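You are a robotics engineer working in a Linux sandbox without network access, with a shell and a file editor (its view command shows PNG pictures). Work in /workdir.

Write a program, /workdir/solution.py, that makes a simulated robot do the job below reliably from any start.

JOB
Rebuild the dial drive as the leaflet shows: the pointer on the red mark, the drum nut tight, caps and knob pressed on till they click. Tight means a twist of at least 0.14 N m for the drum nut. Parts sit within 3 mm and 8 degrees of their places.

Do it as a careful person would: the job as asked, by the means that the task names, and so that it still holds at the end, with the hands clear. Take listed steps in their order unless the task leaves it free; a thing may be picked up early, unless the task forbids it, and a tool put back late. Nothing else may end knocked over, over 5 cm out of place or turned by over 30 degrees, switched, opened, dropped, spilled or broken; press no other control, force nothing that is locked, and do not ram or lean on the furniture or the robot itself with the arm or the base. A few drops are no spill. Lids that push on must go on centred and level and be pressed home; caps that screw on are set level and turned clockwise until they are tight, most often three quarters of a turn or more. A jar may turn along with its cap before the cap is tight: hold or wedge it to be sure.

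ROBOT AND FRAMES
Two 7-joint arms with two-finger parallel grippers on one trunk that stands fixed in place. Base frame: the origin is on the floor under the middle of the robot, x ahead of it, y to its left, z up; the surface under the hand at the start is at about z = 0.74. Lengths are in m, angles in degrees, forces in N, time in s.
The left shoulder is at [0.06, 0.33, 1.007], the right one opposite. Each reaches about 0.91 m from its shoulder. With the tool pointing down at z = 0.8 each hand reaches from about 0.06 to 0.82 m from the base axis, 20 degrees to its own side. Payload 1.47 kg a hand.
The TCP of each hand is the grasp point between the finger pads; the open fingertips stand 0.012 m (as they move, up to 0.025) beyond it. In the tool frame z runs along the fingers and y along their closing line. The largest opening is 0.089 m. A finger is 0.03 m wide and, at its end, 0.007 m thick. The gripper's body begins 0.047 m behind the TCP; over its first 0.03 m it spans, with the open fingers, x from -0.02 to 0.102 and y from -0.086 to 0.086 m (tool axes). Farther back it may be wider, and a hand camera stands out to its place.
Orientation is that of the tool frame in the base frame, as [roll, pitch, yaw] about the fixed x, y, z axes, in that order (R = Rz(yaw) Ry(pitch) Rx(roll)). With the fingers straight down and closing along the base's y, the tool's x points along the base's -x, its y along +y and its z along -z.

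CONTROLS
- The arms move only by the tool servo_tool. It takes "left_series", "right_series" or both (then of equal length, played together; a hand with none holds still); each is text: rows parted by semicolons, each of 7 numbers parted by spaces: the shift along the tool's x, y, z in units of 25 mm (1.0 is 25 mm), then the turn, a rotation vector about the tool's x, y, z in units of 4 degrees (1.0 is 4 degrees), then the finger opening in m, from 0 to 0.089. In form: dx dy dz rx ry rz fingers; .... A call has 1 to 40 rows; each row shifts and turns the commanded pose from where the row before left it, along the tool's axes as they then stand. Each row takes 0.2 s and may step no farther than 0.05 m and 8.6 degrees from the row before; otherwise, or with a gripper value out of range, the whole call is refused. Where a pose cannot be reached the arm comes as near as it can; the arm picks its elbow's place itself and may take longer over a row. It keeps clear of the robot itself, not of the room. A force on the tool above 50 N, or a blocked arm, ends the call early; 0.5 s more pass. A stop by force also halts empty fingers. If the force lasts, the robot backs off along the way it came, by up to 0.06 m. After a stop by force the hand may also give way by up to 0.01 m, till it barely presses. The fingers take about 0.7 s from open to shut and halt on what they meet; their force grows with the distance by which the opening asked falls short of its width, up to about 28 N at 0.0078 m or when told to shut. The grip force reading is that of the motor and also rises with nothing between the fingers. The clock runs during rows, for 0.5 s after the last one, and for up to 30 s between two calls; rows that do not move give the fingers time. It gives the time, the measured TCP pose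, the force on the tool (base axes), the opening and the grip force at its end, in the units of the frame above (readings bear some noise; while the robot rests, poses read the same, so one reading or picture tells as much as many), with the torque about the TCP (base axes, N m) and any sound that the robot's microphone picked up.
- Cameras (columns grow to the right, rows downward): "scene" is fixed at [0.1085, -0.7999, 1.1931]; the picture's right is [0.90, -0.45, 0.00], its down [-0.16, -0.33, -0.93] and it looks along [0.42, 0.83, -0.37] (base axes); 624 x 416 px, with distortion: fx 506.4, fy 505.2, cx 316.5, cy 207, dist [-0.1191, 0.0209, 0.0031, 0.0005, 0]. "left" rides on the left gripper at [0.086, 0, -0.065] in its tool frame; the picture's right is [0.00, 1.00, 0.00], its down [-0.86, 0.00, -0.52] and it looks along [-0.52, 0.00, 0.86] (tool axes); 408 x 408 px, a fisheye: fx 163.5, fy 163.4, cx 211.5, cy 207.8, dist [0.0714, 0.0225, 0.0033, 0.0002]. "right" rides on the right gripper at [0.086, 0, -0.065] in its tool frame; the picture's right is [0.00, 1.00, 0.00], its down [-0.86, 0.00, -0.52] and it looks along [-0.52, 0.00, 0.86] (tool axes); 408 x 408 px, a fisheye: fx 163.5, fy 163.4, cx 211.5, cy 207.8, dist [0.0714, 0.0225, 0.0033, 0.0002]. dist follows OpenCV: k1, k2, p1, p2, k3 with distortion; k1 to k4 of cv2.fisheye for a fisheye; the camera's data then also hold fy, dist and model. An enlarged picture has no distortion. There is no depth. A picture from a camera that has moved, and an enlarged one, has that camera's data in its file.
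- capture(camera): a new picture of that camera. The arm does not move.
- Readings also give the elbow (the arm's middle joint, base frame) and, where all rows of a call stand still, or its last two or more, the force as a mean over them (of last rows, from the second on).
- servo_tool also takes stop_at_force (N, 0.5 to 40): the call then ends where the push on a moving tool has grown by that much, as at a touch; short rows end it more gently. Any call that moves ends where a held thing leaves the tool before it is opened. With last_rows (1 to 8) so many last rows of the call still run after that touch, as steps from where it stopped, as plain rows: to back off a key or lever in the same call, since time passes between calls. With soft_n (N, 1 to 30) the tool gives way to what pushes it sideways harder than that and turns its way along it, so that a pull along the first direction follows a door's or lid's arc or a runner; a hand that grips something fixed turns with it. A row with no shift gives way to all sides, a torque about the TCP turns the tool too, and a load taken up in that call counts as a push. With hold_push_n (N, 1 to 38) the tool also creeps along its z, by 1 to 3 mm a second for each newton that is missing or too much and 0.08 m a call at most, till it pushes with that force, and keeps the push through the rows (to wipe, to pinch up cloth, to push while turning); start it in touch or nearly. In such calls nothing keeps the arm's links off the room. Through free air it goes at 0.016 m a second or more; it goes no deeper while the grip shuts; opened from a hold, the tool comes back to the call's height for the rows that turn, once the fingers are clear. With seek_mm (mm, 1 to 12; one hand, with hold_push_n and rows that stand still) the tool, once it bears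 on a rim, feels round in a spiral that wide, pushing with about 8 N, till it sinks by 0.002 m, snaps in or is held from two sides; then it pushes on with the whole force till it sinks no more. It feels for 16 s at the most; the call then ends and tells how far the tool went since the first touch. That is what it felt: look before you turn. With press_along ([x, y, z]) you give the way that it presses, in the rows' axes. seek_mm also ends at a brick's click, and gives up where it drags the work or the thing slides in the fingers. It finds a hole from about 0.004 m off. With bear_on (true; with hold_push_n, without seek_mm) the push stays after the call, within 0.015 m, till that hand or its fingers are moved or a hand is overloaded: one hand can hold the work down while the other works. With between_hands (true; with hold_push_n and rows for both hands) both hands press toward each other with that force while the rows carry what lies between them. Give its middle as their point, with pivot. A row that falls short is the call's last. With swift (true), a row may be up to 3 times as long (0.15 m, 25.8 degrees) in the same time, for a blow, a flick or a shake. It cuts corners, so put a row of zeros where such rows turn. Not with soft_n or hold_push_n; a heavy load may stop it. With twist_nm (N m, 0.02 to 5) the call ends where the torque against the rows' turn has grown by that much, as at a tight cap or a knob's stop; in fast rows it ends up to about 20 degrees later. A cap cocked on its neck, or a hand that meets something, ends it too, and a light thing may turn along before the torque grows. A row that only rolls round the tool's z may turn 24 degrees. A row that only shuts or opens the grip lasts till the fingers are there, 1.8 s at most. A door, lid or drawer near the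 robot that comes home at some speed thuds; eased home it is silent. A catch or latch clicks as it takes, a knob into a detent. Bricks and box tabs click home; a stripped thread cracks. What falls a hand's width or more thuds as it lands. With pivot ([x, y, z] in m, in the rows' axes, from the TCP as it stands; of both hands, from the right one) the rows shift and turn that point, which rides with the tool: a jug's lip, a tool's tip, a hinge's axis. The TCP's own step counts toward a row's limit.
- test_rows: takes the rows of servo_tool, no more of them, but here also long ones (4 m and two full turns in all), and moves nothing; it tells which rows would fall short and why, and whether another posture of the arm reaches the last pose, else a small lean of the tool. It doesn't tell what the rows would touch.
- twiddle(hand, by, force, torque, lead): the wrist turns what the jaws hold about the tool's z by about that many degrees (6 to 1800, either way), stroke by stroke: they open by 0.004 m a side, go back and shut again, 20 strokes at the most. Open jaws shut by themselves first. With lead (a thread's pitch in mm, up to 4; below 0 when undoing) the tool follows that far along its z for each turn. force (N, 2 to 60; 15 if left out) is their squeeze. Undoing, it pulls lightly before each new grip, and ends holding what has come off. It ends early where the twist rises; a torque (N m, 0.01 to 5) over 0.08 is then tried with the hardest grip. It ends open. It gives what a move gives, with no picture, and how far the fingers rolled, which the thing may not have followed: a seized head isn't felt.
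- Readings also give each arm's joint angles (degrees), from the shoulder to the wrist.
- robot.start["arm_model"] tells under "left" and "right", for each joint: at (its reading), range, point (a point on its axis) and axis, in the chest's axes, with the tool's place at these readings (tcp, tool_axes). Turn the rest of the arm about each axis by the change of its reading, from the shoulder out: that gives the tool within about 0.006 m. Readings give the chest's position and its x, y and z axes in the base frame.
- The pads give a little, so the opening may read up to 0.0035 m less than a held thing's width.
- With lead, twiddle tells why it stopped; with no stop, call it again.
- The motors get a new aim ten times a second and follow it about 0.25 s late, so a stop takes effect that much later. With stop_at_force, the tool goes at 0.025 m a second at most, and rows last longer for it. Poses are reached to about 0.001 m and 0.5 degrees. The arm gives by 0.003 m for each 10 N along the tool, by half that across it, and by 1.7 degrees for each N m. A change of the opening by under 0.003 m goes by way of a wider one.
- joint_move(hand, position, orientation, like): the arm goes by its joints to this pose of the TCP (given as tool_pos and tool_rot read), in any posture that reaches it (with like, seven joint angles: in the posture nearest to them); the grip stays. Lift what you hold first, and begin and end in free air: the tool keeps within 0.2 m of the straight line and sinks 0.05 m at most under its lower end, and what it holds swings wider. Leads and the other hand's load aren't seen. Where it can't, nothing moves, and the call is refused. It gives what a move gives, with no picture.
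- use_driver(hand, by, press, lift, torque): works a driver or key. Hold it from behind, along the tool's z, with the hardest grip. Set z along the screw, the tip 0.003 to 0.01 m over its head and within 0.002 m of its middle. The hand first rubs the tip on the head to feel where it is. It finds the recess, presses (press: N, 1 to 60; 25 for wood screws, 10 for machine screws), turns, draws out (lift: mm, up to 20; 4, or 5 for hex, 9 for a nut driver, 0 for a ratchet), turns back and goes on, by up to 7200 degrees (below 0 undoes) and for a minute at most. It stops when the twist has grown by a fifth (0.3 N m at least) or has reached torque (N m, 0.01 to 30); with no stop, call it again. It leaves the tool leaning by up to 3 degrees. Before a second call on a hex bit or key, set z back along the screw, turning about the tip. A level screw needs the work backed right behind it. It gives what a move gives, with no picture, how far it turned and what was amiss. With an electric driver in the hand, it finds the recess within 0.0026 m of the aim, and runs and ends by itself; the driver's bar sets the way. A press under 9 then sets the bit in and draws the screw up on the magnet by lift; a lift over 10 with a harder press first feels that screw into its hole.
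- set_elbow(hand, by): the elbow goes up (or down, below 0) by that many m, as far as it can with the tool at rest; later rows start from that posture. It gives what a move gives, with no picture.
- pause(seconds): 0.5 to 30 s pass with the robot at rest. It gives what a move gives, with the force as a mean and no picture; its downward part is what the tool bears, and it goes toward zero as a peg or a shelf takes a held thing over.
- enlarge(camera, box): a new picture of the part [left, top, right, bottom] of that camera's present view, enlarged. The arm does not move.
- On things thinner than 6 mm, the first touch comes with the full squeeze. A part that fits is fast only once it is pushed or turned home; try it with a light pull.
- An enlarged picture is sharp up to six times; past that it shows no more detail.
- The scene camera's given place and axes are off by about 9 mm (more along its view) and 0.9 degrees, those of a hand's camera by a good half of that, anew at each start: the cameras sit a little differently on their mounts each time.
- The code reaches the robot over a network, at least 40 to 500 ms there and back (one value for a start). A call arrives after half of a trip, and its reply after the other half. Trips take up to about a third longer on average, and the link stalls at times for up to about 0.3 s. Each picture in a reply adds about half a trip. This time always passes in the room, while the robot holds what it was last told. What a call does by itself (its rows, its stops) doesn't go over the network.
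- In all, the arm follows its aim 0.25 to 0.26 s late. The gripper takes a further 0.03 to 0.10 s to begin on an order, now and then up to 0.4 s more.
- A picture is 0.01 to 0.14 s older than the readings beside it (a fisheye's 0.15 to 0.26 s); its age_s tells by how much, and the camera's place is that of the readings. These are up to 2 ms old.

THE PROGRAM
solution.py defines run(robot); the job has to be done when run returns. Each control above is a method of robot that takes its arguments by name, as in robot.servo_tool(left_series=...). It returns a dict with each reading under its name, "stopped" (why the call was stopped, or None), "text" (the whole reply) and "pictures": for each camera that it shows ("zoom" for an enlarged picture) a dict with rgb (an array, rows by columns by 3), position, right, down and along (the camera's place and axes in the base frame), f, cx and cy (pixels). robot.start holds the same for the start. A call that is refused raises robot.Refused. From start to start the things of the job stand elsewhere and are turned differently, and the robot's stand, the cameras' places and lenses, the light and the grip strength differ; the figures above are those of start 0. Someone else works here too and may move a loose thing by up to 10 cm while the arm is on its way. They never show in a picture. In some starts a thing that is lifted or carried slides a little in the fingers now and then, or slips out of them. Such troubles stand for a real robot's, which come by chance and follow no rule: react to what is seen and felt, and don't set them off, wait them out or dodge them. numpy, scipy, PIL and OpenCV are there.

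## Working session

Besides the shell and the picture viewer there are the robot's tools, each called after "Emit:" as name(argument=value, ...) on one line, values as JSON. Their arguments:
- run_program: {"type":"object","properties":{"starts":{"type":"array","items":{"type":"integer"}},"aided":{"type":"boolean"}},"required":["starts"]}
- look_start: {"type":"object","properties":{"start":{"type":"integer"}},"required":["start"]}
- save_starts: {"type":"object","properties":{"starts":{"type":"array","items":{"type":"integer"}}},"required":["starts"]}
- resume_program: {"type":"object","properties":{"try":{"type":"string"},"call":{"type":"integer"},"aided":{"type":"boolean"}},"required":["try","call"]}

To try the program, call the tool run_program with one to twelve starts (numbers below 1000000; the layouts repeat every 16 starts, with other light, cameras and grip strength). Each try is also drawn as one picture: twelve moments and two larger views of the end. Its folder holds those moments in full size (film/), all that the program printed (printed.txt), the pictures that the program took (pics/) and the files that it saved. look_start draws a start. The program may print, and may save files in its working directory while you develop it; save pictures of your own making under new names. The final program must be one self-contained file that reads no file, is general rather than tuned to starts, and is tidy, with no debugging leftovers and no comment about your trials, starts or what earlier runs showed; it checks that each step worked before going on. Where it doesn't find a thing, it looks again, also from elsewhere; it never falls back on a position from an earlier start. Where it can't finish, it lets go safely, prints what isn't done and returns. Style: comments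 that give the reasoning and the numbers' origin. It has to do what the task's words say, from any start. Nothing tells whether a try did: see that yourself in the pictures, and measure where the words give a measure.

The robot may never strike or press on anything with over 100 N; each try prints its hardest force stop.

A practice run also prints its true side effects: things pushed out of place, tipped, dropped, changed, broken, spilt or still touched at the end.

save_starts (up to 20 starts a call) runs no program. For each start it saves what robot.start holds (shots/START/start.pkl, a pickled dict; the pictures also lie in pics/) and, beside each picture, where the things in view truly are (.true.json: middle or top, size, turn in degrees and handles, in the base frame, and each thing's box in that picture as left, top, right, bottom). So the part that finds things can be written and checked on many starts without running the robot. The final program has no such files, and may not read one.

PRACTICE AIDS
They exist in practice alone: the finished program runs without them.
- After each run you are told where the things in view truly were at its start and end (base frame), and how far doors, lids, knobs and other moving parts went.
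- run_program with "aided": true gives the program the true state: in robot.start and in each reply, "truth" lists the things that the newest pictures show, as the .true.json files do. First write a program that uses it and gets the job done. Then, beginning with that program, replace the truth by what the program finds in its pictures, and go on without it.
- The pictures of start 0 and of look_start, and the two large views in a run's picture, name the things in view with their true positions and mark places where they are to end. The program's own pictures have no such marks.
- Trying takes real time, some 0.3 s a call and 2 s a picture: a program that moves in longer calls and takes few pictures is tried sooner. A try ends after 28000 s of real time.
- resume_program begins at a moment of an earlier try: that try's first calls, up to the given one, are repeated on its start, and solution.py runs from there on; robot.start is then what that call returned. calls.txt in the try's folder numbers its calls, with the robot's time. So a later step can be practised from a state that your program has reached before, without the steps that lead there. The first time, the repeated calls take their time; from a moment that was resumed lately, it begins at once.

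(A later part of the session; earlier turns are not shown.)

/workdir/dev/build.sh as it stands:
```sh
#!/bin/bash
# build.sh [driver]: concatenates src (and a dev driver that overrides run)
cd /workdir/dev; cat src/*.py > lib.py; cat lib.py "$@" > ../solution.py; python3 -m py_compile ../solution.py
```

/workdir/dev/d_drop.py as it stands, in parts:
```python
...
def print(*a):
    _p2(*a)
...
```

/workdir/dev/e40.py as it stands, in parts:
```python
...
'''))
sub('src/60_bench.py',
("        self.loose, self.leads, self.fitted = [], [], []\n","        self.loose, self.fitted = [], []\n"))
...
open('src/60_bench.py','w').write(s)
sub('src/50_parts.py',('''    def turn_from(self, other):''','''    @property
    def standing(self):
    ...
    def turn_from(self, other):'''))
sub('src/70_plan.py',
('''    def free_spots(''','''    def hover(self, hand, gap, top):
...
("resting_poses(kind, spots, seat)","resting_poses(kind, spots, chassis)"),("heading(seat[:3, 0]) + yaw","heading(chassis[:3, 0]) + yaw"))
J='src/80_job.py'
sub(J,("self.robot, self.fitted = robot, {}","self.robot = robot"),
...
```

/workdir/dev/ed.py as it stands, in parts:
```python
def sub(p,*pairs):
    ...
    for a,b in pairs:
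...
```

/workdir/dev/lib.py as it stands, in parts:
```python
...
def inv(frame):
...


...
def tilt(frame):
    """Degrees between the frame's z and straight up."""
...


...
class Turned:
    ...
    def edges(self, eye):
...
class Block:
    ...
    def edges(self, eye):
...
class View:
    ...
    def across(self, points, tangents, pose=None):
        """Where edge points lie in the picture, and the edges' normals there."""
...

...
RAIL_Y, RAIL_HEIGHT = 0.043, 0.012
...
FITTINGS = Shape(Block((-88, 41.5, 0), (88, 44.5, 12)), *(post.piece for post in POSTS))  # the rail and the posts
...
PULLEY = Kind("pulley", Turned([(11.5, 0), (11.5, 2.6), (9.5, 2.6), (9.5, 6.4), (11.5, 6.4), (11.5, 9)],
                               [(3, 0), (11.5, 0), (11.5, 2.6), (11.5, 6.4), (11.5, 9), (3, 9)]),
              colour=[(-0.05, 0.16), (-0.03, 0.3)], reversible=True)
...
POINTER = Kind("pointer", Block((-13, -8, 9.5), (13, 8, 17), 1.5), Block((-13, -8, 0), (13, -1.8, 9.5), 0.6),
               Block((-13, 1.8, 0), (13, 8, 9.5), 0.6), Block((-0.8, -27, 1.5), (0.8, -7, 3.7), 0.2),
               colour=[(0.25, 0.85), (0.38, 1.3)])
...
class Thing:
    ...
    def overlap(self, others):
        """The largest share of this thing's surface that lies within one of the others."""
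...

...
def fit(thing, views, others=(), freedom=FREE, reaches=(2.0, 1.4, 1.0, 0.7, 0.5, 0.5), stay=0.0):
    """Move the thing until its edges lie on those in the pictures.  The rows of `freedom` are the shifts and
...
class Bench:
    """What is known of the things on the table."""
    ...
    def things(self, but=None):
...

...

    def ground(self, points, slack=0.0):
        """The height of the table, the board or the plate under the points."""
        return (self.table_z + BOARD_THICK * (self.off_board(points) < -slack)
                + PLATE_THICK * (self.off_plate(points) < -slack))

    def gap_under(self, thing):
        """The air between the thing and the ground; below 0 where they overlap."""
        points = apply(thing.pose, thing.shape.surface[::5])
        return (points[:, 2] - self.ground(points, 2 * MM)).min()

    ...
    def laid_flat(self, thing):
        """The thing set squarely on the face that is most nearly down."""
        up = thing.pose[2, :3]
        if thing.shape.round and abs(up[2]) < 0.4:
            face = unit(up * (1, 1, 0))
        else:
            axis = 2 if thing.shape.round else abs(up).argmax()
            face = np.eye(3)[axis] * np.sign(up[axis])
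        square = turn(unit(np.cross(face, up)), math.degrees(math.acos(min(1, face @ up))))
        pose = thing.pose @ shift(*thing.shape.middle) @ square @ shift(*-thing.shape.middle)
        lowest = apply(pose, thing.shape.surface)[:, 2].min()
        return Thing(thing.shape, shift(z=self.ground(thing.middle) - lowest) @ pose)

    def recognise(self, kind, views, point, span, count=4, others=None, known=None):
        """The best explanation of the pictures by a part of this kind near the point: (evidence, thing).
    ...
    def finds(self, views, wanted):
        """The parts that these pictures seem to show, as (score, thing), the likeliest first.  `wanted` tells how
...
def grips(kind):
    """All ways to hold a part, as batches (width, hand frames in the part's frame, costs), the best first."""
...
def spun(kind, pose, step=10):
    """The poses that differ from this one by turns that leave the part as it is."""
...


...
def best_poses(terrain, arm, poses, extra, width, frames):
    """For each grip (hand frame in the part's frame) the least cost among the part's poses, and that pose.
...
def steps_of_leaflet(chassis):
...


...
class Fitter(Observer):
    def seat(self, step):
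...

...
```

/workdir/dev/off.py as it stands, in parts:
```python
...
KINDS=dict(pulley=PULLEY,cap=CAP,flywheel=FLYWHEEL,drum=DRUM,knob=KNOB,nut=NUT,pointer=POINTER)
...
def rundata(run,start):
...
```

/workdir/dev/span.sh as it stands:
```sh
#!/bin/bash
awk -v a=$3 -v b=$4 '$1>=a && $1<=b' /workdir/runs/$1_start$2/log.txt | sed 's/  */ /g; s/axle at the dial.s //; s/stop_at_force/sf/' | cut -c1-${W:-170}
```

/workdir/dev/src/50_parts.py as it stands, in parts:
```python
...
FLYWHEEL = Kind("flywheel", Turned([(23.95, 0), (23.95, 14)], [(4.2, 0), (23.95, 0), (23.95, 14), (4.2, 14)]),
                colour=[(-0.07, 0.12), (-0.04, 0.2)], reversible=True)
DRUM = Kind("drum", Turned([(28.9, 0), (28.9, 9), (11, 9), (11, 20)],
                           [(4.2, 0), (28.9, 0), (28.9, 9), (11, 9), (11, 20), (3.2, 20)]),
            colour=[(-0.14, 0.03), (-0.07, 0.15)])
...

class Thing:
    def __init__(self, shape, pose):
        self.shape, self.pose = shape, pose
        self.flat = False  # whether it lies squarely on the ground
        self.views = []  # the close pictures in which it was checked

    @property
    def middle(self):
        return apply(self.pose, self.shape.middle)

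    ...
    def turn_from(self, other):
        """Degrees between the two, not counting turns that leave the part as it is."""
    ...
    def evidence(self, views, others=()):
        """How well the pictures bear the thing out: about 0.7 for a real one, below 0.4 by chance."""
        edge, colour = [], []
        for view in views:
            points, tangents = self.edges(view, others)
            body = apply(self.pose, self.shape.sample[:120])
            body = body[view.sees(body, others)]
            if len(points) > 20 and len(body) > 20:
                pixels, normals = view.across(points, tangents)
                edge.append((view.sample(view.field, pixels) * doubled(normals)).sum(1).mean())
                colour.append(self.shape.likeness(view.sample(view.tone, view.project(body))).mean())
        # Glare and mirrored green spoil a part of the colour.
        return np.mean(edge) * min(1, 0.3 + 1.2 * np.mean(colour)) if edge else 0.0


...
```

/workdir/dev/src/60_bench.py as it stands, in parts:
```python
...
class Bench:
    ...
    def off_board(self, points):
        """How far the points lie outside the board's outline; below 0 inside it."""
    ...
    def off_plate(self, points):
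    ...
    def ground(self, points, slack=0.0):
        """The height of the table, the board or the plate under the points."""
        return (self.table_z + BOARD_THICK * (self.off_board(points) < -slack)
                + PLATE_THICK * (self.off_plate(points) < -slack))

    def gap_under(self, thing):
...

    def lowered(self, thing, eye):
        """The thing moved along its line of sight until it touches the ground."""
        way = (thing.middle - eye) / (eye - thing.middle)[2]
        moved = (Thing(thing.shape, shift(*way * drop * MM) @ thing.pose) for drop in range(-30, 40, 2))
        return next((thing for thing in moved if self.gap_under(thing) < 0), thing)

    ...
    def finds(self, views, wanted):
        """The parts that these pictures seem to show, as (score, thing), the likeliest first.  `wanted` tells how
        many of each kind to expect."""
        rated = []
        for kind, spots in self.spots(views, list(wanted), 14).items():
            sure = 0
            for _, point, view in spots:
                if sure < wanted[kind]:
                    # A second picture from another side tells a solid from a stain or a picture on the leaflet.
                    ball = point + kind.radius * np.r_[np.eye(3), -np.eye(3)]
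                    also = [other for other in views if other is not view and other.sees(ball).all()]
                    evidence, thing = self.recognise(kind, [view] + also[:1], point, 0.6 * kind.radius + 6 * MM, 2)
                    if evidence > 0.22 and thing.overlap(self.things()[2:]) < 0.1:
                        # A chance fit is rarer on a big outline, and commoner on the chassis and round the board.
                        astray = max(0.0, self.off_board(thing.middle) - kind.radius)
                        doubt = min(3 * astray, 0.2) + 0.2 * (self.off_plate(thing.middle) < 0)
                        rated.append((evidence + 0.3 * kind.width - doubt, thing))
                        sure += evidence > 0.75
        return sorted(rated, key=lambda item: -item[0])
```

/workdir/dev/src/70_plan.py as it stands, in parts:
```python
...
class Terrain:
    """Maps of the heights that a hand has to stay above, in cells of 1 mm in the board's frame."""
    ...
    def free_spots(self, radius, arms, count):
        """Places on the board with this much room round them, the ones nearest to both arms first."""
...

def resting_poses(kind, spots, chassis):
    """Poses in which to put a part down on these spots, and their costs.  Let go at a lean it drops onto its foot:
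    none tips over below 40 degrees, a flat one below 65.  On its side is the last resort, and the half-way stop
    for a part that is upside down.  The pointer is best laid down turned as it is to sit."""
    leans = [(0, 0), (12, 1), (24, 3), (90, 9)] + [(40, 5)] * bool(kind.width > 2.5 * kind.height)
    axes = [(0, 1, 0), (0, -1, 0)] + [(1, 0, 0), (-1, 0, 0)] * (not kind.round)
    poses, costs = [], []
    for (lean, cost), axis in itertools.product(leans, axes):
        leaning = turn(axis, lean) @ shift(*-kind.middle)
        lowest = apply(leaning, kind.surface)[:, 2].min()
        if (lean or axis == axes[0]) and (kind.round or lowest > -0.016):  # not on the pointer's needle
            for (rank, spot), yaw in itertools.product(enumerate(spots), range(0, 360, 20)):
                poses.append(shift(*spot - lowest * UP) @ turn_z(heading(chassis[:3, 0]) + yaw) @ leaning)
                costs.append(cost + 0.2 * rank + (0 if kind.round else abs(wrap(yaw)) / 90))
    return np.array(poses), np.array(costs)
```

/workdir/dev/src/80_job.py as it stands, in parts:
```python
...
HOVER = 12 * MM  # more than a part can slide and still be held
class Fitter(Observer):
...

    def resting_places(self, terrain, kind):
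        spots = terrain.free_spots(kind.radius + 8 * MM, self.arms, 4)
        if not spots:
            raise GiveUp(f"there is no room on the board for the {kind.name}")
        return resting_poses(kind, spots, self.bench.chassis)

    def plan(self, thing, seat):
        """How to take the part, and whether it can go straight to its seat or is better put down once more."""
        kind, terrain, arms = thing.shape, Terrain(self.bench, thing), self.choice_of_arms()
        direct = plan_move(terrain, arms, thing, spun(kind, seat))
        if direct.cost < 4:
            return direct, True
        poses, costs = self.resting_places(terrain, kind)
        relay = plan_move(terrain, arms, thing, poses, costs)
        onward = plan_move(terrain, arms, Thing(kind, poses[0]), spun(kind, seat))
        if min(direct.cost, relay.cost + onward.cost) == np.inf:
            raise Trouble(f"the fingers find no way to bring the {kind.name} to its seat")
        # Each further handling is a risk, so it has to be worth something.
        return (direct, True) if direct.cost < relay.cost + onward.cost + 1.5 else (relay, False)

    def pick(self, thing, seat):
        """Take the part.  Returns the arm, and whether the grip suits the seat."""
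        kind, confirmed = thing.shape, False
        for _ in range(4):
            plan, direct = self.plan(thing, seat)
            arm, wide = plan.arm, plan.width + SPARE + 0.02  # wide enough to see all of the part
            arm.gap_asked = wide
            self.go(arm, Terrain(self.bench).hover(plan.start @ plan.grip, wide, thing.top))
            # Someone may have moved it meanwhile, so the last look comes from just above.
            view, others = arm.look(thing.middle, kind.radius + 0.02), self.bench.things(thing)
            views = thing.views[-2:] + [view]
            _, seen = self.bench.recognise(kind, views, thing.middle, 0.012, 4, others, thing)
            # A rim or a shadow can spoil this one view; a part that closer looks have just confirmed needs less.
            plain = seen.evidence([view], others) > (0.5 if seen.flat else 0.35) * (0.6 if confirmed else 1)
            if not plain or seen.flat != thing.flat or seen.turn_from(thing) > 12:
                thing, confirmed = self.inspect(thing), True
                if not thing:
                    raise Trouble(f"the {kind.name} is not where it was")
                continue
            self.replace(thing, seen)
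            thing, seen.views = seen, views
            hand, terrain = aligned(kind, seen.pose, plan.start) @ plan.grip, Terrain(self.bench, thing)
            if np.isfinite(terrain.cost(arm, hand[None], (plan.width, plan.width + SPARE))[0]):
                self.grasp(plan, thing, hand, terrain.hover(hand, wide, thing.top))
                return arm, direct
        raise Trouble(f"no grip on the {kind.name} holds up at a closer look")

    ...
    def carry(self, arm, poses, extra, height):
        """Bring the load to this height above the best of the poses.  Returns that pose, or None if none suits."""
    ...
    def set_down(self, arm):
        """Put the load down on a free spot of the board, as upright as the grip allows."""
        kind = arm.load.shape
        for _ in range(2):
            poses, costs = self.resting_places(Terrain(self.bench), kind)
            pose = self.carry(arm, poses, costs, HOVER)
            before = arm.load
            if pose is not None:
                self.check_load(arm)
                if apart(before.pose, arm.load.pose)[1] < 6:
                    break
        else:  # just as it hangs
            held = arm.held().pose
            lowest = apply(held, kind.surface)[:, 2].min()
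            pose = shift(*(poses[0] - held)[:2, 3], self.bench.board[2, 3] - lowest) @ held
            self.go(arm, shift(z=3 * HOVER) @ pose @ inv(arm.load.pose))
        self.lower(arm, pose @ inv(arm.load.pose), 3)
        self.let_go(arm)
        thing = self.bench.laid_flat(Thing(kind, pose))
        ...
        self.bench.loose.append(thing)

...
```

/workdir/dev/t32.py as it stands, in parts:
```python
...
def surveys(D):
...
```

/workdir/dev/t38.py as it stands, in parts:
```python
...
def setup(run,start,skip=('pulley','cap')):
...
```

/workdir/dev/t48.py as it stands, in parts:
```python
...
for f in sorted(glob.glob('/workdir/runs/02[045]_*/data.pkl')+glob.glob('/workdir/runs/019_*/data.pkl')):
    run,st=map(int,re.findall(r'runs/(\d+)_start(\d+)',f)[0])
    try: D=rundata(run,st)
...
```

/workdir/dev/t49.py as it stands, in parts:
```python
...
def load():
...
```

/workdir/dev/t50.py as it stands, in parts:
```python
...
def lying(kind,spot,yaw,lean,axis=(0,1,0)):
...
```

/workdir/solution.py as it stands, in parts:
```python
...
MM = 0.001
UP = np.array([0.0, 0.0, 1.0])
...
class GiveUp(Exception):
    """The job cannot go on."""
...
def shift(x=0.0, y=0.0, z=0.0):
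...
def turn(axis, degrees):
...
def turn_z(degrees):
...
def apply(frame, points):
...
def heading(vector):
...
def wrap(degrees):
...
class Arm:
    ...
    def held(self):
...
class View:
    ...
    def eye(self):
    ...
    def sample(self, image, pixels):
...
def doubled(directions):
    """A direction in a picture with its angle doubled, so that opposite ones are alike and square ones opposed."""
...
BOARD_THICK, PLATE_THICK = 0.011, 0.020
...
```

```bash
cd /workdir; W=135 dev/span.sh 025 44 2850 4125 | grep -vE "recognise [12] |glance|locate|check_seat|free_hands|lower|survey|chassis seen|inspect <(fly|poi)" | head -70; W=135 dev/span.sh 025 44 2340 2700 | grep -vE "recognise [12] |glance|locate|check_seat|free_hands|lower|survey|chassis seen|inspect <(fly|poi)"
```

```text
2864.4 inspect <cap [611.2 37.5 757.4] t90F> -> <cap [610.9 37.8 757.9] t90F> 
2886.2 plan <cap [610.9 37.8 757.9] t90F> [666.8 100.7 786.7] -> (Plan 14.0r w13 a90 h5 r165 x13 False) 
2897.2 recognise 3 (0.727 <cap [611.1 37.8 757.9] t86>)
2912.4 inspect <cap [610.9 37.8 757.9] t90F> -> <cap [611.1 37.8 758. ] t90F> 
2912.4 plan <cap [611.1 37.8 758. ] t90F> [666.8 100.7 786.7] -> (Plan 16.8r w13 a90 h5 r165 x17 False) 
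2936.1 recognise 3 (0.7361 <cap [611.1 37.8 758.3] t86>)
2950.7 inspect <cap [611.1 37.8 758. ] t90F> -> <cap [611. 37.7 758. ] t90F> 
2950.7 plan <cap [611. 37.7 758. ] t90F> [666.8 100.7 786.7] -> (Plan 16.8r w13 a90 h5 r165 x17 False) 
2971.6 recognise 3 (0.6663 <cap [611.1 37.7 758.4] t86>)
2986.3 inspect <cap [611. 37.7 758. ] t90F> -> <cap [611. 37.8 758. ] t90F> 
2986.3 plan <cap [611. 37.8 758. ] t90F> [666.8 100.7 786.7] -> (Plan 16.8r w13 a90 h5 r165 x17 False) 
3008.8 recognise 3 (0.6515 <cap [611.1 37.8 758.2] t86>)
3024.3 inspect <cap [611. 37.8 758. ] t90F> -> <cap [611. 37.9 758. ] t90F> 
3024.3 pick RAISED Trouble('no grip on the cap holds up at a closer look')
3024.3 PRINT cap: no grip on the cap holds up at a closer look; looking again
3067.0 finish (cap high end 15) -> (False None) 
3187.6 inspect <cap [610.7 37.5 758. ] t90F> -> <cap [611.1 38. 758. ] t90F> 
3187.6 plan <cap [611.1 38. 758. ] t90F> [666.8 100.7 786.7] -> (Plan 15.5r w13 a90 h8 r168 x15 False) 
3215.1 recognise 3 (0.6559 <cap [611.1 37.9 758.2] t86>)
3232.0 inspect <cap [611.1 38. 758. ] t90F> -> <cap [611. 37.8 758. ] t90F> 
3232.0 plan <cap [611. 37.8 758. ] t90F> [666.8 100.7 786.7] -> (Plan 15.2r w13 a90 h7 r165 x15 False) 
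3259.8 recognise 3 (0.6791 <cap [611.1 37.8 758.2] t86>)
3277.2 inspect <cap [611. 37.8 758. ] t90F> -> <cap [611.1 37.8 758. ] t90F> 
3277.2 plan <cap [611.1 37.8 758. ] t90F> [666.8 100.7 786.7] -> (Plan 15.2r w13 a90 h7 r166 x15 False) 
3305.4 recognise 3 (0.7217 <cap [611.1 37.9 758.4] t86>)
3321.3 inspect <cap [611.1 37.8 758. ] t90F> -> <cap [611.1 37.9 758. ] t90F> 
3321.3 plan <cap [611.1 37.9 758. ] t90F> [666.8 100.7 786.7] -> (Plan 15.0r w13 a90 h5 r165 x15 False) 
3347.6 recognise 3 (0.6413 <cap [611. 37.6 758. ] t90F>)
3347.6 pick RAISED Trouble('no grip on the cap holds up at a closer look')
3347.6 PRINT cap: no grip on the cap holds up at a closer look; looking again
3381.4 finish (cap high end 15) -> (False None) 
3505.5 inspect <cap [611. 37.6 757.7] t90F> -> <cap [611. 37.9 758. ] t90F> 
3505.5 plan <cap [611. 37.9 758. ] t90F> [666.8 100.7 786.7] -> (Plan 14.9r w13 a90 h5 r164 x15 False) 
3533.3 recognise 3 (0.7269 <cap [611. 37.9 758.2] t86>)
3549.4 inspect <cap [611. 37.9 758. ] t90F> -> <cap [611.3 37.8 758. ] t90F> 
3549.4 plan <cap [611.3 37.8 758. ] t90F> [666.8 100.7 786.7] -> (Plan 15.0r w13 a90 h6 r166 x15 False) 
3575.6 recognise 3 (0.7196 <cap [611.2 37.9 758.5] t86>)
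3591.8 inspect <cap [611.3 37.8 758. ] t90F> -> <cap [611.2 37.8 758. ] t90F> 
3591.8 plan <cap [611.2 37.8 758. ] t90F> [666.8 100.7 786.7] -> (Plan 15.0r w13 a90 h6 r165 x15 False) 
3620.2 recognise 3 (0.7416 <cap [611.1 37.9 758.4] t86>)
3637.9 inspect <cap [611.2 37.8 758. ] t90F> -> <cap [611.3 37.9 758. ] t90F> 
3637.9 plan <cap [611.3 37.9 758. ] t90F> [666.8 100.7 786.7] -> (Plan 15.0r w13 a90 h6 r166 x15 False) 
3664.7 recognise 3 (0.7401 <cap [611.1 38. 758.5] t86>)
3681.8 inspect <cap [611.3 37.9 758. ] t90F> -> <cap [611.1 38. 758. ] t90F> 
3681.8 pick RAISED Trouble('no grip on the cap holds up at a closer look')
3681.8 PRINT cap: no grip on the cap holds up at a closer look; looking again
3730.5 finish (cap high end 15) -> (False None) 
3849.8 inspect <cap [611. 37.3 757.4] t90F> -> <cap [611. 37.9 757.9] t90F> 
3873.9 plan <cap [611. 37.9 757.9] t90F> [666.8 100.7 786.7] -> (Plan 14.0r w13 a90 h6 r166 x13 False) 
3885.3 recognise 3 (0.6732 <cap [611.1 37.8 758.4] t86>)
3902.7 inspect <cap [611. 37.9 757.9] t90F> -> <cap [611.2 37.7 757.9] t90F> 
3902.7 plan <cap [611.2 37.7 757.9] t90F> [666.8 100.7 786.7] -> (Plan 16.8r w13 a90 h5 r164 x17 False) 
3930.9 recognise 3 (0.6571 <cap [611.1 37.5 757.9] t90F>)
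3944.0 grasp Plan 16.8r w13 a90 h5 r164 x17 <cap [611.1 37.5 757.9] t90F> -> None 
3944.0 pick <cap [611. 37.9 757.9] t90F> [666.8 100.7 786.7] -> (r False) 
3950.6 check_load r -> moved [-1.1 -0.1 -2. ] pitch 0.7
3954.5 #1469 r {'sf': 3} z778.1 F [0.0, -0.2, 0.7] gap 0.0125 STOP 
3956.9 set_down r -> None 
3965.8 inspect <cap [476. 36.1 757.4] t90> -> <cap [476.6 36.3 758. ] t90F> 
3965.8 plan <cap [476.6 36.3 758. ] t90F> [666.8 100.7 786.7] -> (Plan 10.1r w13 a30 h60 r312 x-12 False) 
3995.8 recognise 3 (0.5171 <cap [476.4 36.3 758. ] t90F>)
4014.1 inspect <cap [476.6 36.3 758. ] t90F> -> <cap [476.4 36.4 757.8] t90F> 
4014.1 plan <cap [476.4 36.4 757.8] t90F> [666.8 100.7 786.7] -> (Plan 8.8r w13 a30 h60 r315 x-12 False) 
4042.6 recognise 3 (0.5278 <cap [476.1 36.3 757.8] t90F>)
4057.2 grasp Plan 8.8r w13 a30 h60 r315 x-12 <cap [476.1 36.3 757.8] t90F> -> None 
4057.2 pick <cap [476.6 36.3 758. ] t90F> [666.8 100.7 786.7] -> (r False) 
4065.5 check_load r -> moved [-2.4 -0.5 1.4] pitch 2.5
4069.3 #1502 r {'sf': 3} z780.1 F [0.1, -0.4, -0.5] gap 0.0127 STOP 
4071.6 set_down r -> None 
4074.8 inspect <cap [476. 36.1 757.7] t0> -> <cap [474.5 36.7 757.7] t0F> 
2342.3 insert r (cap low end 15) -> True 
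2343.5 finish (cap low end 15) r -> (True <cap [ 610.7 -116. 793. ] t0>) 
2343.5 do (cap low end 15) True -> None [array([149, -94, -76, 93, -95, 104, -94])]
2343.5 RESULT cap ok 1345s 2
2343.5 plan <cap [ 630.5 -112.5 777.8] t90F> [691. -13. 786.7] -> (Plan 12.8r w13 a90 h1 r198 x-8 False) 
2353.0 recognise 3 (0.6909 <cap [ 630.5 -112.7 777.8] t90F>)
2370.1 grasp Plan 12.8r w13 a90 h1 r198 x-8 <cap [ 630.5 -112.7 777.8] t90F> -> None 
2370.1 pick <cap [ 630.5 -112.5 777.8] t90F> [691. -13. 786.7] -> (r False) 
2375.7 #923 r {} z838.7 F [0.5, -0.2, 0.0] gap 0.0001 stopped in row 23 (right hand): the held thing left the tool; the commanded pose 
2375.7 TRAVEL [ 639.2 -111.7 830. ] [458.1 14.9 791.1] h0.838 got [484. -3.1 838.7] ang 25.4 post [[0.549, 197.993, 68.631], [0.452, 45
2375.7 set_down RAISED Trouble('the right arm was halted (stopped in row 23 (right hand): the held thing left the tool; the commanded p
2375.7 scramble failed Trouble('the right arm was halted (stopped in row 23 (right hand): the held thing left the tool; the commanded p
2392.7 finish (cap middle axle 15) -> (False None) 
2520.2 inspect <cap [546.7 -74.8 757.6] t90F> -> <cap [546.9 -74.5 757.9] t90F> 
2520.2 plan <cap [546.9 -74.5 757.9] t90F> [691. -13. 786.7] -> (Plan 10.1r w13 a30 h60 r307 x-12 False) 
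2545.7 TRAVEL [546.1 -76.5 838.1] [ 270. 560. 1060.] h0.915 got [546.2 -74.2 835.7] ang 17.0 post [[0.563, 110.154, 71.028], [0.381, 40
2548.2 TRAVEL [546.2 -74.2 835.7] [ 270. 560. 1060.] h0.915 got [548.4 -71.2 860.9] ang 16.7 post [[0.564, 110.502, 71.442], [0.381, 40
2567.2 recognise 3 (0.4869 <cap [546.7 -74.5 758. ] t90F>)
2585.8 inspect <cap [546.9 -74.5 757.9] t90F> -> <cap [546.8 -74.7 757.9] t90F> 
2585.8 plan <cap [546.8 -74.7 757.9] t90F> [691. -13. 786.7] -> (Plan 9.3r w13 a30 h60 r308 x-12 False) 
2617.7 recognise 3 (0.5702 <cap [546.7 -74.5 758. ] t90F>)
2633.0 grasp Plan 9.3r w13 a30 h60 r308 x-12 <cap [546.7 -74.5 758. ] t90F> -> None 
2633.0 pick <cap [546.9 -74.5 757.9] t90F> [691. -13. 786.7] -> (r False) 
2642.5 check_load r -> moved [-2.2 0.1 1.3] pitch 2.4
2646.9 #1023 r {'sf': 3} z780.5 F [-0.3, 0.3, -0.4] gap 0.0129 STOP 
2649.3 set_down r -> None 
2652.5 inspect <cap [475.9 -23.9 757.7] t0> -> <cap [473.4 -24.2 757.7] t0F> 
2652.5 plan <cap [473.4 -24.2 757.7] t0F> [691. -13. 786.7] -> (Plan 2.5r w13 a10 h10 r51 x4 True) 
2670.3 grasp Plan 2.5r w13 a10 h10 r51 x4 <cap [473.4 -24.1 757.7] t0F> -> None 
2670.3 pick <cap [473.4 -24.2 757.7] t0F> [691. -13. 786.7] -> (r True) 
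2674.2 check_load r -> moved [-0.3 0. 0.5] pitch 1.4
2686.2 #1051 r {'sf': 5} z818.1 F [0.9, -0.7, 0.2] gap 0.0129 STOP 
2690.8 #1053 r {'sf': 24} z816.2 F [-6.6, -5.5, 17.5] gap 0.0129 snap 
2693.8 insert r (cap middle axle 15) -> True 
2694.9 finish (cap middle axle 15) r -> (True <cap [691. -12.8 792.8] t0>) 
2694.9 do (cap middle axle 15) True -> None [array([ 18, 49, 14, 73, -20, 50, -147])]
2694.9 RESULT cap ok 319s 0
2694.9 plan <cap [529.5 18.9 757.7] t0F> [666.8 100.7 786.7] -> (Plan 1.8l w13 a0 h0 r52 x-0 True) 
```

```bash
cd /workdir/dev; cp -r src src_026; cat > e41.py <<'E'
from ed import sub
sub('src/50_parts.py',
('''                edge.append((view.sample(view.field, pixels) * doubled(normals)).sum(1).mean())
''','''                found = (view.sample(view.field, pixels) * doubled(normals)).sum(1)
                # A tray's rim would pass for a part on its side, but has no edges in one of the directions.
                weights = abs(normals @ DIRECTIONS) ** 8
                weakest = ((found @ weights + 3 * found.mean()) / (weights.sum(0) + 3)).min()
                edge.append(min(found.mean(), weakest + 0.45))
'''),
('''class Thing:
''','''DIRECTIONS = np.array([turn_z(angle)[:2, 0] for angle in range(0, 180, 15)]).T


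class Thing:
'''))
sub('src/60_bench.py',
('''        """The height of the table, the board or the plate under the points."""
        return (self.table_z + BOARD_THICK * (self.off_board(points) < -slack)
                + PLATE_THICK * (self.off_plate(points) < -slack))
''','''        """The height under the points of what a part can lie on: the table, the board, the plate, a fitted wheel."""
        ground = (self.table_z + BOARD_THICK * (self.off_board(points) < -slack)
                  + PLATE_THICK * (self.off_plate(points) < -slack))
        for wheel in self.fitted:
            if wheel.shape in (FLYWHEEL, DRUM):
                body, out = wheel.shape.pieces[0], np.linalg.norm((points - wheel.pose[:3, 3])[..., :2], axis=-1)
                for radius, height in zip(body.radii[1::2], body.heights[1::2]):
                    ground = np.maximum(ground, (wheel.pose[2, 3] + height) * (out < radius - slack))
        return ground
'''),
('''    def lowered(self, thing, eye):
        """The thing moved along its line of sight until it touches the ground."""
        way = (thing.middle - eye) / (eye - thing.middle)[2]
        moved = (Thing(thing.shape, shift(*way * drop * MM) @ thing.pose) for drop in range(-30, 40, 2))
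''','''    def lowered(self, thing, eye, rise=30):
        """The thing moved along its line of sight, from so many mm higher, until it touches the ground."""
        way = (thing.middle - eye) / (eye - thing.middle)[2]
        moved = (Thing(thing.shape, shift(*way * drop * MM) @ thing.pose) for drop in range(-rise, 40, 2))
'''),
('''                if sure < wanted[kind]:
''','''                if sure < wanted[kind]:
                    point = self.lowered(Thing(kind, shift(*point - kind.middle)), view.eye, 60).middle
'''))
sub('src/70_plan.py',
('''def resting_poses(kind, spots, chassis):
    """Poses in which to put a part down on these spots, and their costs.  Let go at a lean it drops onto its foot:
    none tips over below 40 degrees, a flat one below 65.  On its side is the last resort, and the half-way stop
    for a part that is upside down.  The pointer is best laid down turned as it is to sit."""
    leans = [(0, 0), (12, 1), (24, 3), (90, 9)] + [(40, 5)] * bool(kind.width > 2.5 * kind.height)
    axes = [(0, 1, 0), (0, -1, 0)] + [(1, 0, 0), (-1, 0, 0)] * (not kind.round)
    poses, costs = [], []
    for (lean, cost), axis in itertools.product(leans, axes):
        leaning = turn(axis, lean) @ shift(*-kind.middle)
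        lowest = apply(leaning, kind.surface)[:, 2].min()
        if (lean or axis == axes[0]) and (kind.round or lowest > -0.016):  # not on the pointer's needle
            for (rank, spot), yaw in itertools.product(enumerate(spots), range(0, 360, 20)):
                poses.append(shift(*spot - lowest * UP) @ turn_z(heading(chassis[:3, 0]) + yaw) @ leaning)
                costs.append(cost + 0.2 * rank + (0 if kind.round else abs(wrap(yaw)) / 90))
    return np.array(poses), np.array(costs)
''','''def resting_poses(thing, spots, chassis):
    """Poses in which to put a part down on these spots, and their costs.  Let go at a lean it drops onto its foot:
    none tips over below 41 degrees, a flat one below 68.  On its side is the half-way stop for a part that is upside
    down, and just as it is the last resort: both cost more than any way of setting it upright, or the hand might
    move it about for ever.  The pointer is best laid down turned as it is to sit."""
    kind = thing.shape
    leans = [(12, 1), (24, 3), (34, 4.5), (90, 15), (110, 16)] + [(50, 6)] * bool(kind.width > 2.5 * kind.height)
    axes = [(0, 1, 0), (0, -1, 0)] + [(1, 0, 0), (-1, 0, 0)] * (not kind.round)
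    leanings = [(turn(axis, lean), cost) for (lean, cost), axis in itertools.product(leans, axes)]
    poses, costs = [], []
    for leaning, cost in [(np.eye(4), 0)] + leanings + [(thing.pose, 30)]:
        leaning = shift(*-apply(leaning, kind.middle)) @ leaning
        lowest = apply(leaning, kind.surface)[:, 2].min()
        if kind.round or lowest > -0.016 or cost == 30:  # not on the pointer's needle
            for (rank, spot), yaw in itertools.product(enumerate(spots), range(0, 360, 20)):
                poses.append(shift(*spot - lowest * UP) @ turn_z(heading(chassis[:3, 0]) + yaw) @ leaning)
                costs.append(cost + 0.2 * rank + (0 if kind.round else abs(wrap(yaw)) / 90))
    return np.array(poses), np.array(costs)
'''))
sub('src/80_job.py',
('''    def resting_places(self, terrain, kind):
        spots = terrain.free_spots(kind.radius + 8 * MM, self.arms, 4)
        if not spots:
            raise GiveUp(f"there is no room on the board for the {kind.name}")
        return resting_poses(kind, spots, self.bench.chassis)
''','''    def resting_places(self, terrain, thing):
        spots = terrain.free_spots(thing.shape.radius + 8 * MM, self.arms, 4)
        if not spots:
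            raise GiveUp(f"there is no room on the board for the {thing.shape.name}")
        return resting_poses(thing, spots, self.bench.chassis)
'''),
("poses, costs = self.resting_places(terrain, kind)","poses, costs = self.resting_places(terrain, thing)"),
('''> (0.5 if seen.flat else 0.35) * (0.6 if confirmed else 1)
            if not plain or seen.flat != thing.flat or seen.turn_from(thing) > 12:
''','''> (0.5 if seen.standing else 0.35) * (0.6 if confirmed else 1)
            if not plain or not (seen.flat or thing.views) or seen.turn_from(thing) > 12:
'''),
('''            poses, costs = self.resting_places(Terrain(self.bench), kind)
            pose = self.carry(arm, poses, costs, HOVER)
''','''            poses, costs = self.resting_places(Terrain(self.bench), arm.held())
            # Where it sits deeper in the fingers than planned, they reach the board first and it drops the last 3 mm.
            pose = self.carry(arm, np.r_[poses, shift(z=3 * MM) @ poses], np.r_[costs, costs + 3], HOVER)
'''))
E
cat ed.py; python3 e41.py; ./build.sh; cp ../solution.py /tmp/sol_new.py; cp sol_026.py ../solution.py
```

```text
def sub(p,*pairs):
    p='/workdir/dev/'+p; s=open(p).read()
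    for a,b in pairs:
        assert a in s,a
        s=s.replace(a,b)
    open(p,'w').write(s)
def span(p,a,b,new):
    p='/workdir/dev/'+p; s=open(p).read(); i=s.index(a); j=s.index(b,i) if b else len(s)
    open(p,'w').write(s[:i]+new+s[j:])
```

```bash
cd /workdir/dev; cat t46.py; cat t41.py; cat > t51.py <<'E'
from off import *
import re,lib
def parts(th,views,others=()):
    out=[]
    for view in views:
        points,tangents=th.edges(view,others)
        if len(points)>20:
            px,n=view.across(points,tangents); f=(view.sample(view.field,px)*doubled(n)).sum(1); w=abs(n@DIRECTIONS)**8
            out.append((f.mean(),((f@w+3*f.mean())/(w.sum(0)+3)).min()))
    return out
R=collections.defaultdict(list)
for f in sorted(glob.glob('/workdir/runs/02[04]_*/data.pkl')):
    run,st=map(int,re.findall(r'runs/(\d+)_start(\d+)',f)[0]); D=rundata(run,st)
    for e in D['log']:
        v=e['view']
        if e['tag']=='check_load':
            th=fit(e['held'],[v]); R['load',th.shape.name]+=parts(th,[v])
        if e['tag']=='pick' or e['tag']=='finish' and e['truth']:
            T=[t for t in e['truth'] if t['name'].split()[-1] in KINDS and np.linalg.norm(np.array(t['centre'])-e['point'])<.004 and t['tilt'] in(0,180)]
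            for t in T[:1]:
                k=kind(t)
                th=fit(Thing(k,shift(*np.array(t['centre'])-k.middle)),[v]); R[e['tag'],k.name]+=parts(th,[v],[Thing(FITTINGS,e['chassis'])])
for k,a in sorted(R.items()):
    a=np.array(a); d=a[:,0]-a[:,1]; print(k,len(a),'mean',np.percentile(a[:,0],[0,50]),'gap',np.percentile(d,[50,90,100]))
E
timeout 500 python3 t51.py
```

```text
from off import *
import types,re
from multiprocessing import Pool
def one(a):
    run,st=a; D=rundata(run,st); out=[]
    for e in D['log']:
        if e['tag']=='check_load':
            v=e['view']; k=KINDS[e['load'][0]]
            arm=types.SimpleNamespace(pose=e['hand'],load=Thing(k,e['load'][1]),look=lambda p,r:v); arm.held=lambda:Thing(k,arm.pose@arm.load.pose)
            b=arm.held(); t0=time.time(); ok=Observer.check_load(None,arm); h=arm.held()
            tr=min((t for t in e['truth'] if t['name'].split()[-1]==k.name),key=lambda t:np.linalg.norm(h.middle-t['centre']),default=None)
            if tr is None: continue
            c=apply(h.pose,(0,-.0095,.0085)) if k is POINTER else h.middle
            out.append((run,st,e['t'],k.name,ok,(h.middle-b.middle)*1000,(c-tr['centre'])*1000,min(tilt(h.pose),180-tilt(h.pose)),tr['tilt'],time.time()-t0))
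    return out
L=[tuple(map(int,re.findall(r'\d+',f))) for f in sorted(glob.glob(sys.argv[1]))]
with Pool(2) as p: R=sum(p.map(one,L),[])
E_=np.array([r[6] for r in R]); print(len(R),'err sd',E_.std(0),'mean',E_.mean(0),'time',np.mean([r[-1] for r in R]))
for r in R:
    if not r[4] or np.linalg.norm(r[5])>2.5 or np.linalg.norm(r[6][:2])>1.8 or abs(r[7]-min(r[8],180-r[8]))>4: print(*r[:5],r[5].round(1),r[6].round(1),'%.0f'%r[7],r[8])
from t32 import *
from multiprocessing import Pool
def one(a):
    run,st=a; D=rundata(run,st); res=[]
    for S in surveys(D)[:4]:
        b=Bench(S[0]['chassis'],D['board']); T=truth_of(S); V=[e['view'] for e in S]
        W=collections.Counter(kind(t) for t in T); out=[]; got=[]
        for sc,th in b.finds(V,W):
            if sum(o.shape is th.shape for o in got)<W[th.shape] and all(max(th.overlap([o]),o.overlap([th]))<.1 for o in got):
                true=any(kind(t) is th.shape and np.linalg.norm(th.middle-t['centre'])<.014 for t in T)
                if sc>.6 and th.standing:
                    got.append(th)
                    if not true: out.append(f'PLAINGHOST {th.shape.name} {sc:.2f}')
                else:
                    out.append(f"{th.shape.name}{'+' if true else '?'}{sc:.2f}/t{tilt(th.pose):.0f}")
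                    if true: got.append(th)
        res.append(f"{run} {st} {len(got)}/{len(T)} "+' '.join(out))
    return '\n'.join(res)
import re
L=eval(sys.argv[1])
with Pool(2) as p:
    for r in p.imap(one,L): print(r,flush=True)
('finish', 'cap') 38 mean [0.63 0.84] gap [0.05 0.07 0.11]
('finish', 'drum') 12 mean [0.76 0.85] gap [0.05 0.07 0.08]
('finish', 'flywheel') 12 mean [0.86 0.9 ] gap [0.03 0.04 0.05]
('finish', 'knob') 13 mean [0.6  0.67] gap [0.06 0.08 0.15]
('finish', 'pulley') 36 mean [0.62 0.85] gap [0.06 0.09 0.1 ]
('load', 'cap') 36 mean [0.67 0.75] gap [0.07 0.13 0.14]
('load', 'drum') 24 mean [0.76 0.84] gap [0.12 0.17 0.2 ]
('load', 'flywheel') 13 mean [0.77 0.85] gap [0.05 0.07 0.07]
('load', 'knob') 12 mean [0.58 0.64] gap [0.04 0.06 0.18]
('load', 'nut') 12 mean [0.66 0.7 ] gap [0.05 0.09 0.12]
('load', 'pointer') 16 mean [0.68 0.79] gap [0.12 0.18 0.33]
('load', 'pulley') 59 mean [0.13 0.81] gap [0.09 0.15 0.24]
('pick', 'cap') 36 mean [0.73 0.84] gap [0.03 0.05 0.06]
('pick', 'drum') 12 mean [0.74 0.85] gap [0.05 0.1  0.14]
('pick', 'flywheel') 10 mean [0.8  0.89] gap [0.05 0.1  0.11]
('pick', 'knob') 10 mean [0.65 0.68] gap [0.06 0.09 0.11]
('pick', 'nut') 11 mean [0.74 0.78] gap [0.04 0.05 0.07]
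('pick', 'pulley') 39 mean [0.4  0.84] gap [0.04 0.11 0.15]
```

```bash
cd /workdir/dev; sed -i 's/weakest + 0.45/weakest + 0.35/' src/50_parts.py; cat src/*.py > lib.py; cat > t52.py <<'E'
from t49 import *
from multiprocessing import Pool
S=load()
def one(i):
    s=S[i]; k=KINDS[s['kind']]; ev,th=s['b'].recognise(k,s['V'],s['point'],0.018,6,s['b'].things())
    d=np.linalg.norm(np.array(s['truth']['centre'])-th.middle) if s['truth'] else 9
    return ev,d,tilt(th.pose),th.flat
with Pool(2) as p: R=p.map(one,range(len(S)))
for s,(ev,d,t,fl) in zip(S,R):
    real=min(d,s['d'])<(.012 if s['kind']=='pointer' else .004)
    if (real and (abs(ev-s['ev'])>.03 or ev<.55)) or (not real and ev>.4): print(s['run'],s['st'],int(s['t']),s['kind'],'REAL' if real else 'false','%.2f -> %.2f'%(s['ev'],ev),'t%.0f'%t,fl,'d%.0f'%(d*1000))
E
timeout 560 python3 t52.py; cat t32.py | head -20
```

```text
25 38 2064 cap REAL 0.55 -> 0.55 t90 True d1
25 38 2960 flywheel false 0.44 -> 0.44 t90 True d254
25 38 3518 knob false 0.41 -> 0.41 t95 False d236
25 38 3563 knob false 0.57 -> 0.57 t86 False d329
25 38 3603 knob false 0.48 -> 0.48 t96 False d343
25 38 3637 knob false 0.49 -> 0.49 t90 True d326
25 38 3746 knob false 0.52 -> 0.46 t90 True d277
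25 38 3791 knob false 0.59 -> 0.59 t87 False d269
25 38 3950 knob false 0.46 -> 0.46 t90 True d235
25 44 815 pulley REAL 0.32 -> 0.32 t61 False d2
25 45 2540 knob REAL 0.54 -> 0.54 t90 True d0
from off import *
import lib
def surveys(D):
    S=[];cur=[]
    for e in D['log']:
        if e['tag']=='survey':
            cur.append(e)
            if len(cur)==12: S.append(cur); cur=[]
    return S
def truth_of(S):
    T={}
    for e in S:
        for t in e['truth']:
            if t['name'].split()[-1] in KINDS: T[tuple(t['centre'])]=t
    ch=S[0]['chassis']
    return [t for t in T.values() if not (t['centre'][2]>.775)]
if __name__=='__main__':
  for run,st in[(13,32),(13,41),(13,46),(17,34),(17,37),(17,42),(17,36)]:
    D=rundata(run,st)
    for S in surveys(D)[:2]:
```

```bash
cd /workdir/dev; cat > t53.py <<'E'
from t32 import *
from multiprocessing import Pool
import re
def bench_at(S,D):
    T={tuple(t['centre']):t for e in S for t in e['truth'] if t['name'].split()[-1] in KINDS}
    b=Bench(S[0]['chassis'],D['board']); T=list(T.values()); loose=list(T)
    for kk,post,h in steps_of_leaflet(b.chassis):
        th=Thing(kk,b.chassis@shift(*(post.foot if post else np.array([-.056,RAIL_Y,0]))+h*MM*UP))
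        m=[x for x in T if kind(x) is kk and np.linalg.norm(np.array(x['centre'])-th.middle)<(.011 if kk is POINTER else .003)]
        if m: b.fitted.append(th); loose=[x for x in loose if not any(x is y for y in m)]
    return b,loose
def one(a):
    run,st,i=a; D=CACHE[run,st]; S=surveys(D)[i]; b,T=bench_at(S,D); V=[e['view'] for e in S]
    W=collections.Counter(kind(t) for t in T); out=[]; got=[]; t0=time.time()
    for sc,th in b.finds(V,W):
        if sum(o.shape is th.shape for o in got)<W[th.shape] and all(max(th.overlap([o]),o.overlap([th]))<.1 for o in got):
            true=any(kind(t) is th.shape and np.linalg.norm(th.middle-t['centre'])<.014 for t in T)
            if sc>.6 and th.standing:
                got.append(th)
                if not true: out.append(f'PLAINGHOST {th.shape.name} {sc:.2f}')
            else:
                out.append(f"{th.shape.name[:4]}{'+' if true else '?'}{sc:.2f}/t{tilt(th.pose):.0f}")
                if true: got.append(th)
    miss=[(t['name'].split()[-1],(apply(inv(b.chassis),t['centre'])*1000).round().tolist(),t['tilt']) for t in T if not any(o.shape is kind(t) and np.linalg.norm(o.middle-t['centre'])<.014 for o in got)]
    return f"{run} {st} t{S[0]['t']:.0f} {len(got)}/{len(T)} {time.time()-t0:.0f}s "+' '.join(out)+(' MISS '+str(miss) if miss else '')
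if __name__=='__main__':
  for run,st in eval(sys.argv[1]):
    CACHE={(run,st):rundata(run,st)}; n=len(surveys(CACHE[run,st]))
    with Pool(2) as p:
        for r in p.imap(one,[(run,st,i) for i in range(n)]): print(r,flush=True)
E
timeout 570 python3 t53.py "[(25,38),(25,44),(25,45)]"
```

```text
25 38 t81 11/11 44s 
25 38 t217 11/11 33s pull+0.60/t0
25 38 t452 10/10 49s 
25 38 t672 9/9 35s 
25 38 t884 8/8 27s 
25 38 t1061 7/7 47s cap+0.35/t90
25 38 t1413 7/7 43s cap+0.35/t99
25 38 t1751 7/7 27s cap+0.26/t90
25 38 t1930 7/7 44s cap+0.40/t90
25 38 t2456 7/7 39s cap+0.33/t90
25 38 t2754 5/5 21s flyw+0.60/t57 cap+0.24/t90
25 38 t3159 4/4 27s cap+0.39/t90 drum?0.29/t90 drum?0.23/t90 drum?0.20/t100 drum?0.17/t104 drum+0.13/t126
25 38 t3421 3/3 23s knob+0.50/t34 cap+0.34/t90
25 38 t3671 3/3 23s knob+0.55/t34 cap+0.24/t112
25 38 t3870 3/3 21s knob+0.51/t34 cap+0.32/t90
25 44 t73 11/11 23s 
25 44 t233 11/11 44s flyw+0.75/t14 pull+0.61/t22
25 44 t460 9/10 39s flyw+0.88/t13 poin?0.56/t119 poin?0.13/t89 MISS [('pointer', [-128.0, 179.0, -13.0], 0)]
25 44 t692 9/9 27s pull+0.55/t90
25 44 t1020 7/8 37s flyw+0.75/t14 poin+0.68/t6 cap?0.47/t0 cap?0.21/t90 MISS [('cap', [-108.0, 34.0, 20.0], 0)]
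25 44 t1475 6/8 36s flyw+0.88/t13 poin?0.56/t118 poin?0.17/t37 cap?0.11/t77 poin?0.09/t90 MISS [('pointer', [-128.0, 179.0, -13.0], 0), ('cap', [-108.0, 34.0, 20.0], 0)]
25 44 t1980 8/8 19s flyw+0.86/t7 cap+0.38/t90
25 44 t2398 7/7 39s flyw+0.76/t14 poin+0.68/t6 cap+0.64/t90
25 44 t2751 5/6 33s flyw+0.89/t13 cap+0.68/t90 poin?0.57/t119 poin?0.12/t77 poin?0.07/t90 MISS [('pointer', [-128.0, 179.0, -13.0], 0)]
25 44 t3071 6/6 21s cap+0.68/t90
25 44 t3386 6/6 39s flyw+0.75/t14 cap+0.61/t90
25 44 t3735 5/6 32s flyw+0.88/t14 cap+0.63/t90 poin?0.61/t31 poin?0.20/t126 poin?0.13/t88 poin?0.09/t90 MISS [('pointer', [-128.0, 179.0, -13.0], 0)]
25 45 t75 11/11 29s poin+0.82/t90
25 45 t250 11/11 37s poin+0.76/t90 pull+0.58/t0
25 45 t488 10/10 42s poin+0.57/t75 pull+0.57/t0
25 45 t699 9/9 26s poin+0.81/t90
25 45 t915 8/8 30s poin+0.74/t90
```

```bash
cd /workdir/dev; cat > e42.py <<'E'
from ed import sub
sub('src/60_bench.py',
('''    def ground(self, points, slack=0.0):
        """The height under the points of what a part can lie on: the table, the board, the plate, a fitted wheel."""
''','''    def ground(self, kind, points, slack=0.0):
        """The height under the points of what such a part can lie on: the table, the board, the plate or a fitted
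        wheel.  Not one of its own kind: that would be taken for a second one, lying on itself."""
'''),
("if wheel.shape in (FLYWHEEL, DRUM):","if wheel.shape in {PULLEY, FLYWHEEL, DRUM} - {kind}:"),
("self.ground(points, 2 * MM)","self.ground(thing.shape, points, 2 * MM)"),
("self.ground(thing.middle)","self.ground(thing.shape, thing.middle)"))
E
python3 e42.py; cat src/*.py > lib.py; cat > t54.py <<'E'
from t38 import *
from t50 import lying
from multiprocessing import Pool
def takeable(T,F,th):
    best=np.inf; starts=spun(th.shape,th.pose)
    for (w,frames,costs),arm in itertools.product(grips(th.shape),F.arms):
        if costs[0]>best: break
        best=min(best,(best_poses(T,arm,starts,0.,w,frames)[0]+costs).min())
        if best<12: break
    return best
def one(a):
    st,n,leans=a; D,F=setup(24,st,skip=tuple(KINDS)); steps=steps_of_leaflet(F.bench.chassis); b=F.bench
    for s in steps[:n]: b.fitted.append(Thing(s[0],F.seat(s)))
    kind=steps[n][0]; R=np.random.default_rng(n); T=Terrain(b); res=collections.defaultdict(list); bad=[]
    for lean,axis in leans:
        while len(res[lean,axis])<14:
            p=R.uniform((-.15,-.08),(.15,.08)); spot=apply(b.chassis,np.r_[p,0]); spot[2]=b.ground(kind,spot)
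            th=lying(kind,spot,R.uniform(0,360),lean,axis)
            if th.overlap(b.things()[1:])>0 or b.gap_under(th)<-.0005: continue
            c=takeable(T,F,th); res[lean,axis].append(c)
            if c==np.inf: bad.append((lean,(p*1000).round().tolist()))
    return kind.name,{k[0]:(int(np.isinf(v).sum()),int((np.array(v)>8).sum())) for k,v in res.items()},bad
Y=(0,1,0);X=(1,0,0)
J=[(44,2,[(0,Y)]),(44,5,[(0,Y),(90,Y),(180,Y)]),(44,6,[(0,Y),(90,Y),(180,Y),(-90,X)]),(44,7,[(0,Y)]),(44,8,[(0,Y)]),(44,9,[(0,Y),(90,Y),(180,Y)]),(44,10,[(0,Y),(90,Y),(180,Y)])]
with Pool(2) as p:
    for r in p.imap(one,J): print(r,flush=True)
E
timeout 570 python3 t54.py
```

```text
('pulley', {0: (0, 0)}, [])
('cap', {0: (2, 3), 90: (5, 5), 180: (0, 0)}, [(0, [92.0, 49.0]), (0, [53.0, -70.0]), (90, [-30.0, 70.0]), (90, [41.0, -20.0]), (90, [-36.0, 34.0]), (90, [-6.0, 73.0]), (90, [-52.0, 78.0])])
('pointer', {0: (0, 1), 90: (3, 4), 180: (4, 4), -90: (5, 5)}, [(90, [62.0, -8.0]), (90, [92.0, -73.0]), (90, [-71.0, -41.0]), (180, [-73.0, 25.0]), (180, [-46.0, 19.0]), (180, [5.0, 25.0]), (180, [54.0, -78.0]), (-90, [-25.0, 25.0]), (-90, [-81.0, 77.0]), (-90, [-69.0, 79.0]), (-90, [91.0, 21.0]), (-90, [90.0, -43.0])])
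('flywheel', {0: (0, 0)}, [])
('drum', {0: (0, 0)}, [])
('knob', {0: (0, 1), 90: (1, 1), 180: (0, 0)}, [(90, [-4.0, 77.0])])
('nut', {0: (0, 0), 90: (6, 7), 180: (0, 0)}, [(90, [-142.0, -65.0]), (90, [-68.0, -78.0]), (90, [-26.0, -0.0]), (90, [-74.0, 27.0]), (90, [-40.0, 71.0]), (90, [-84.0, -27.0])])
```

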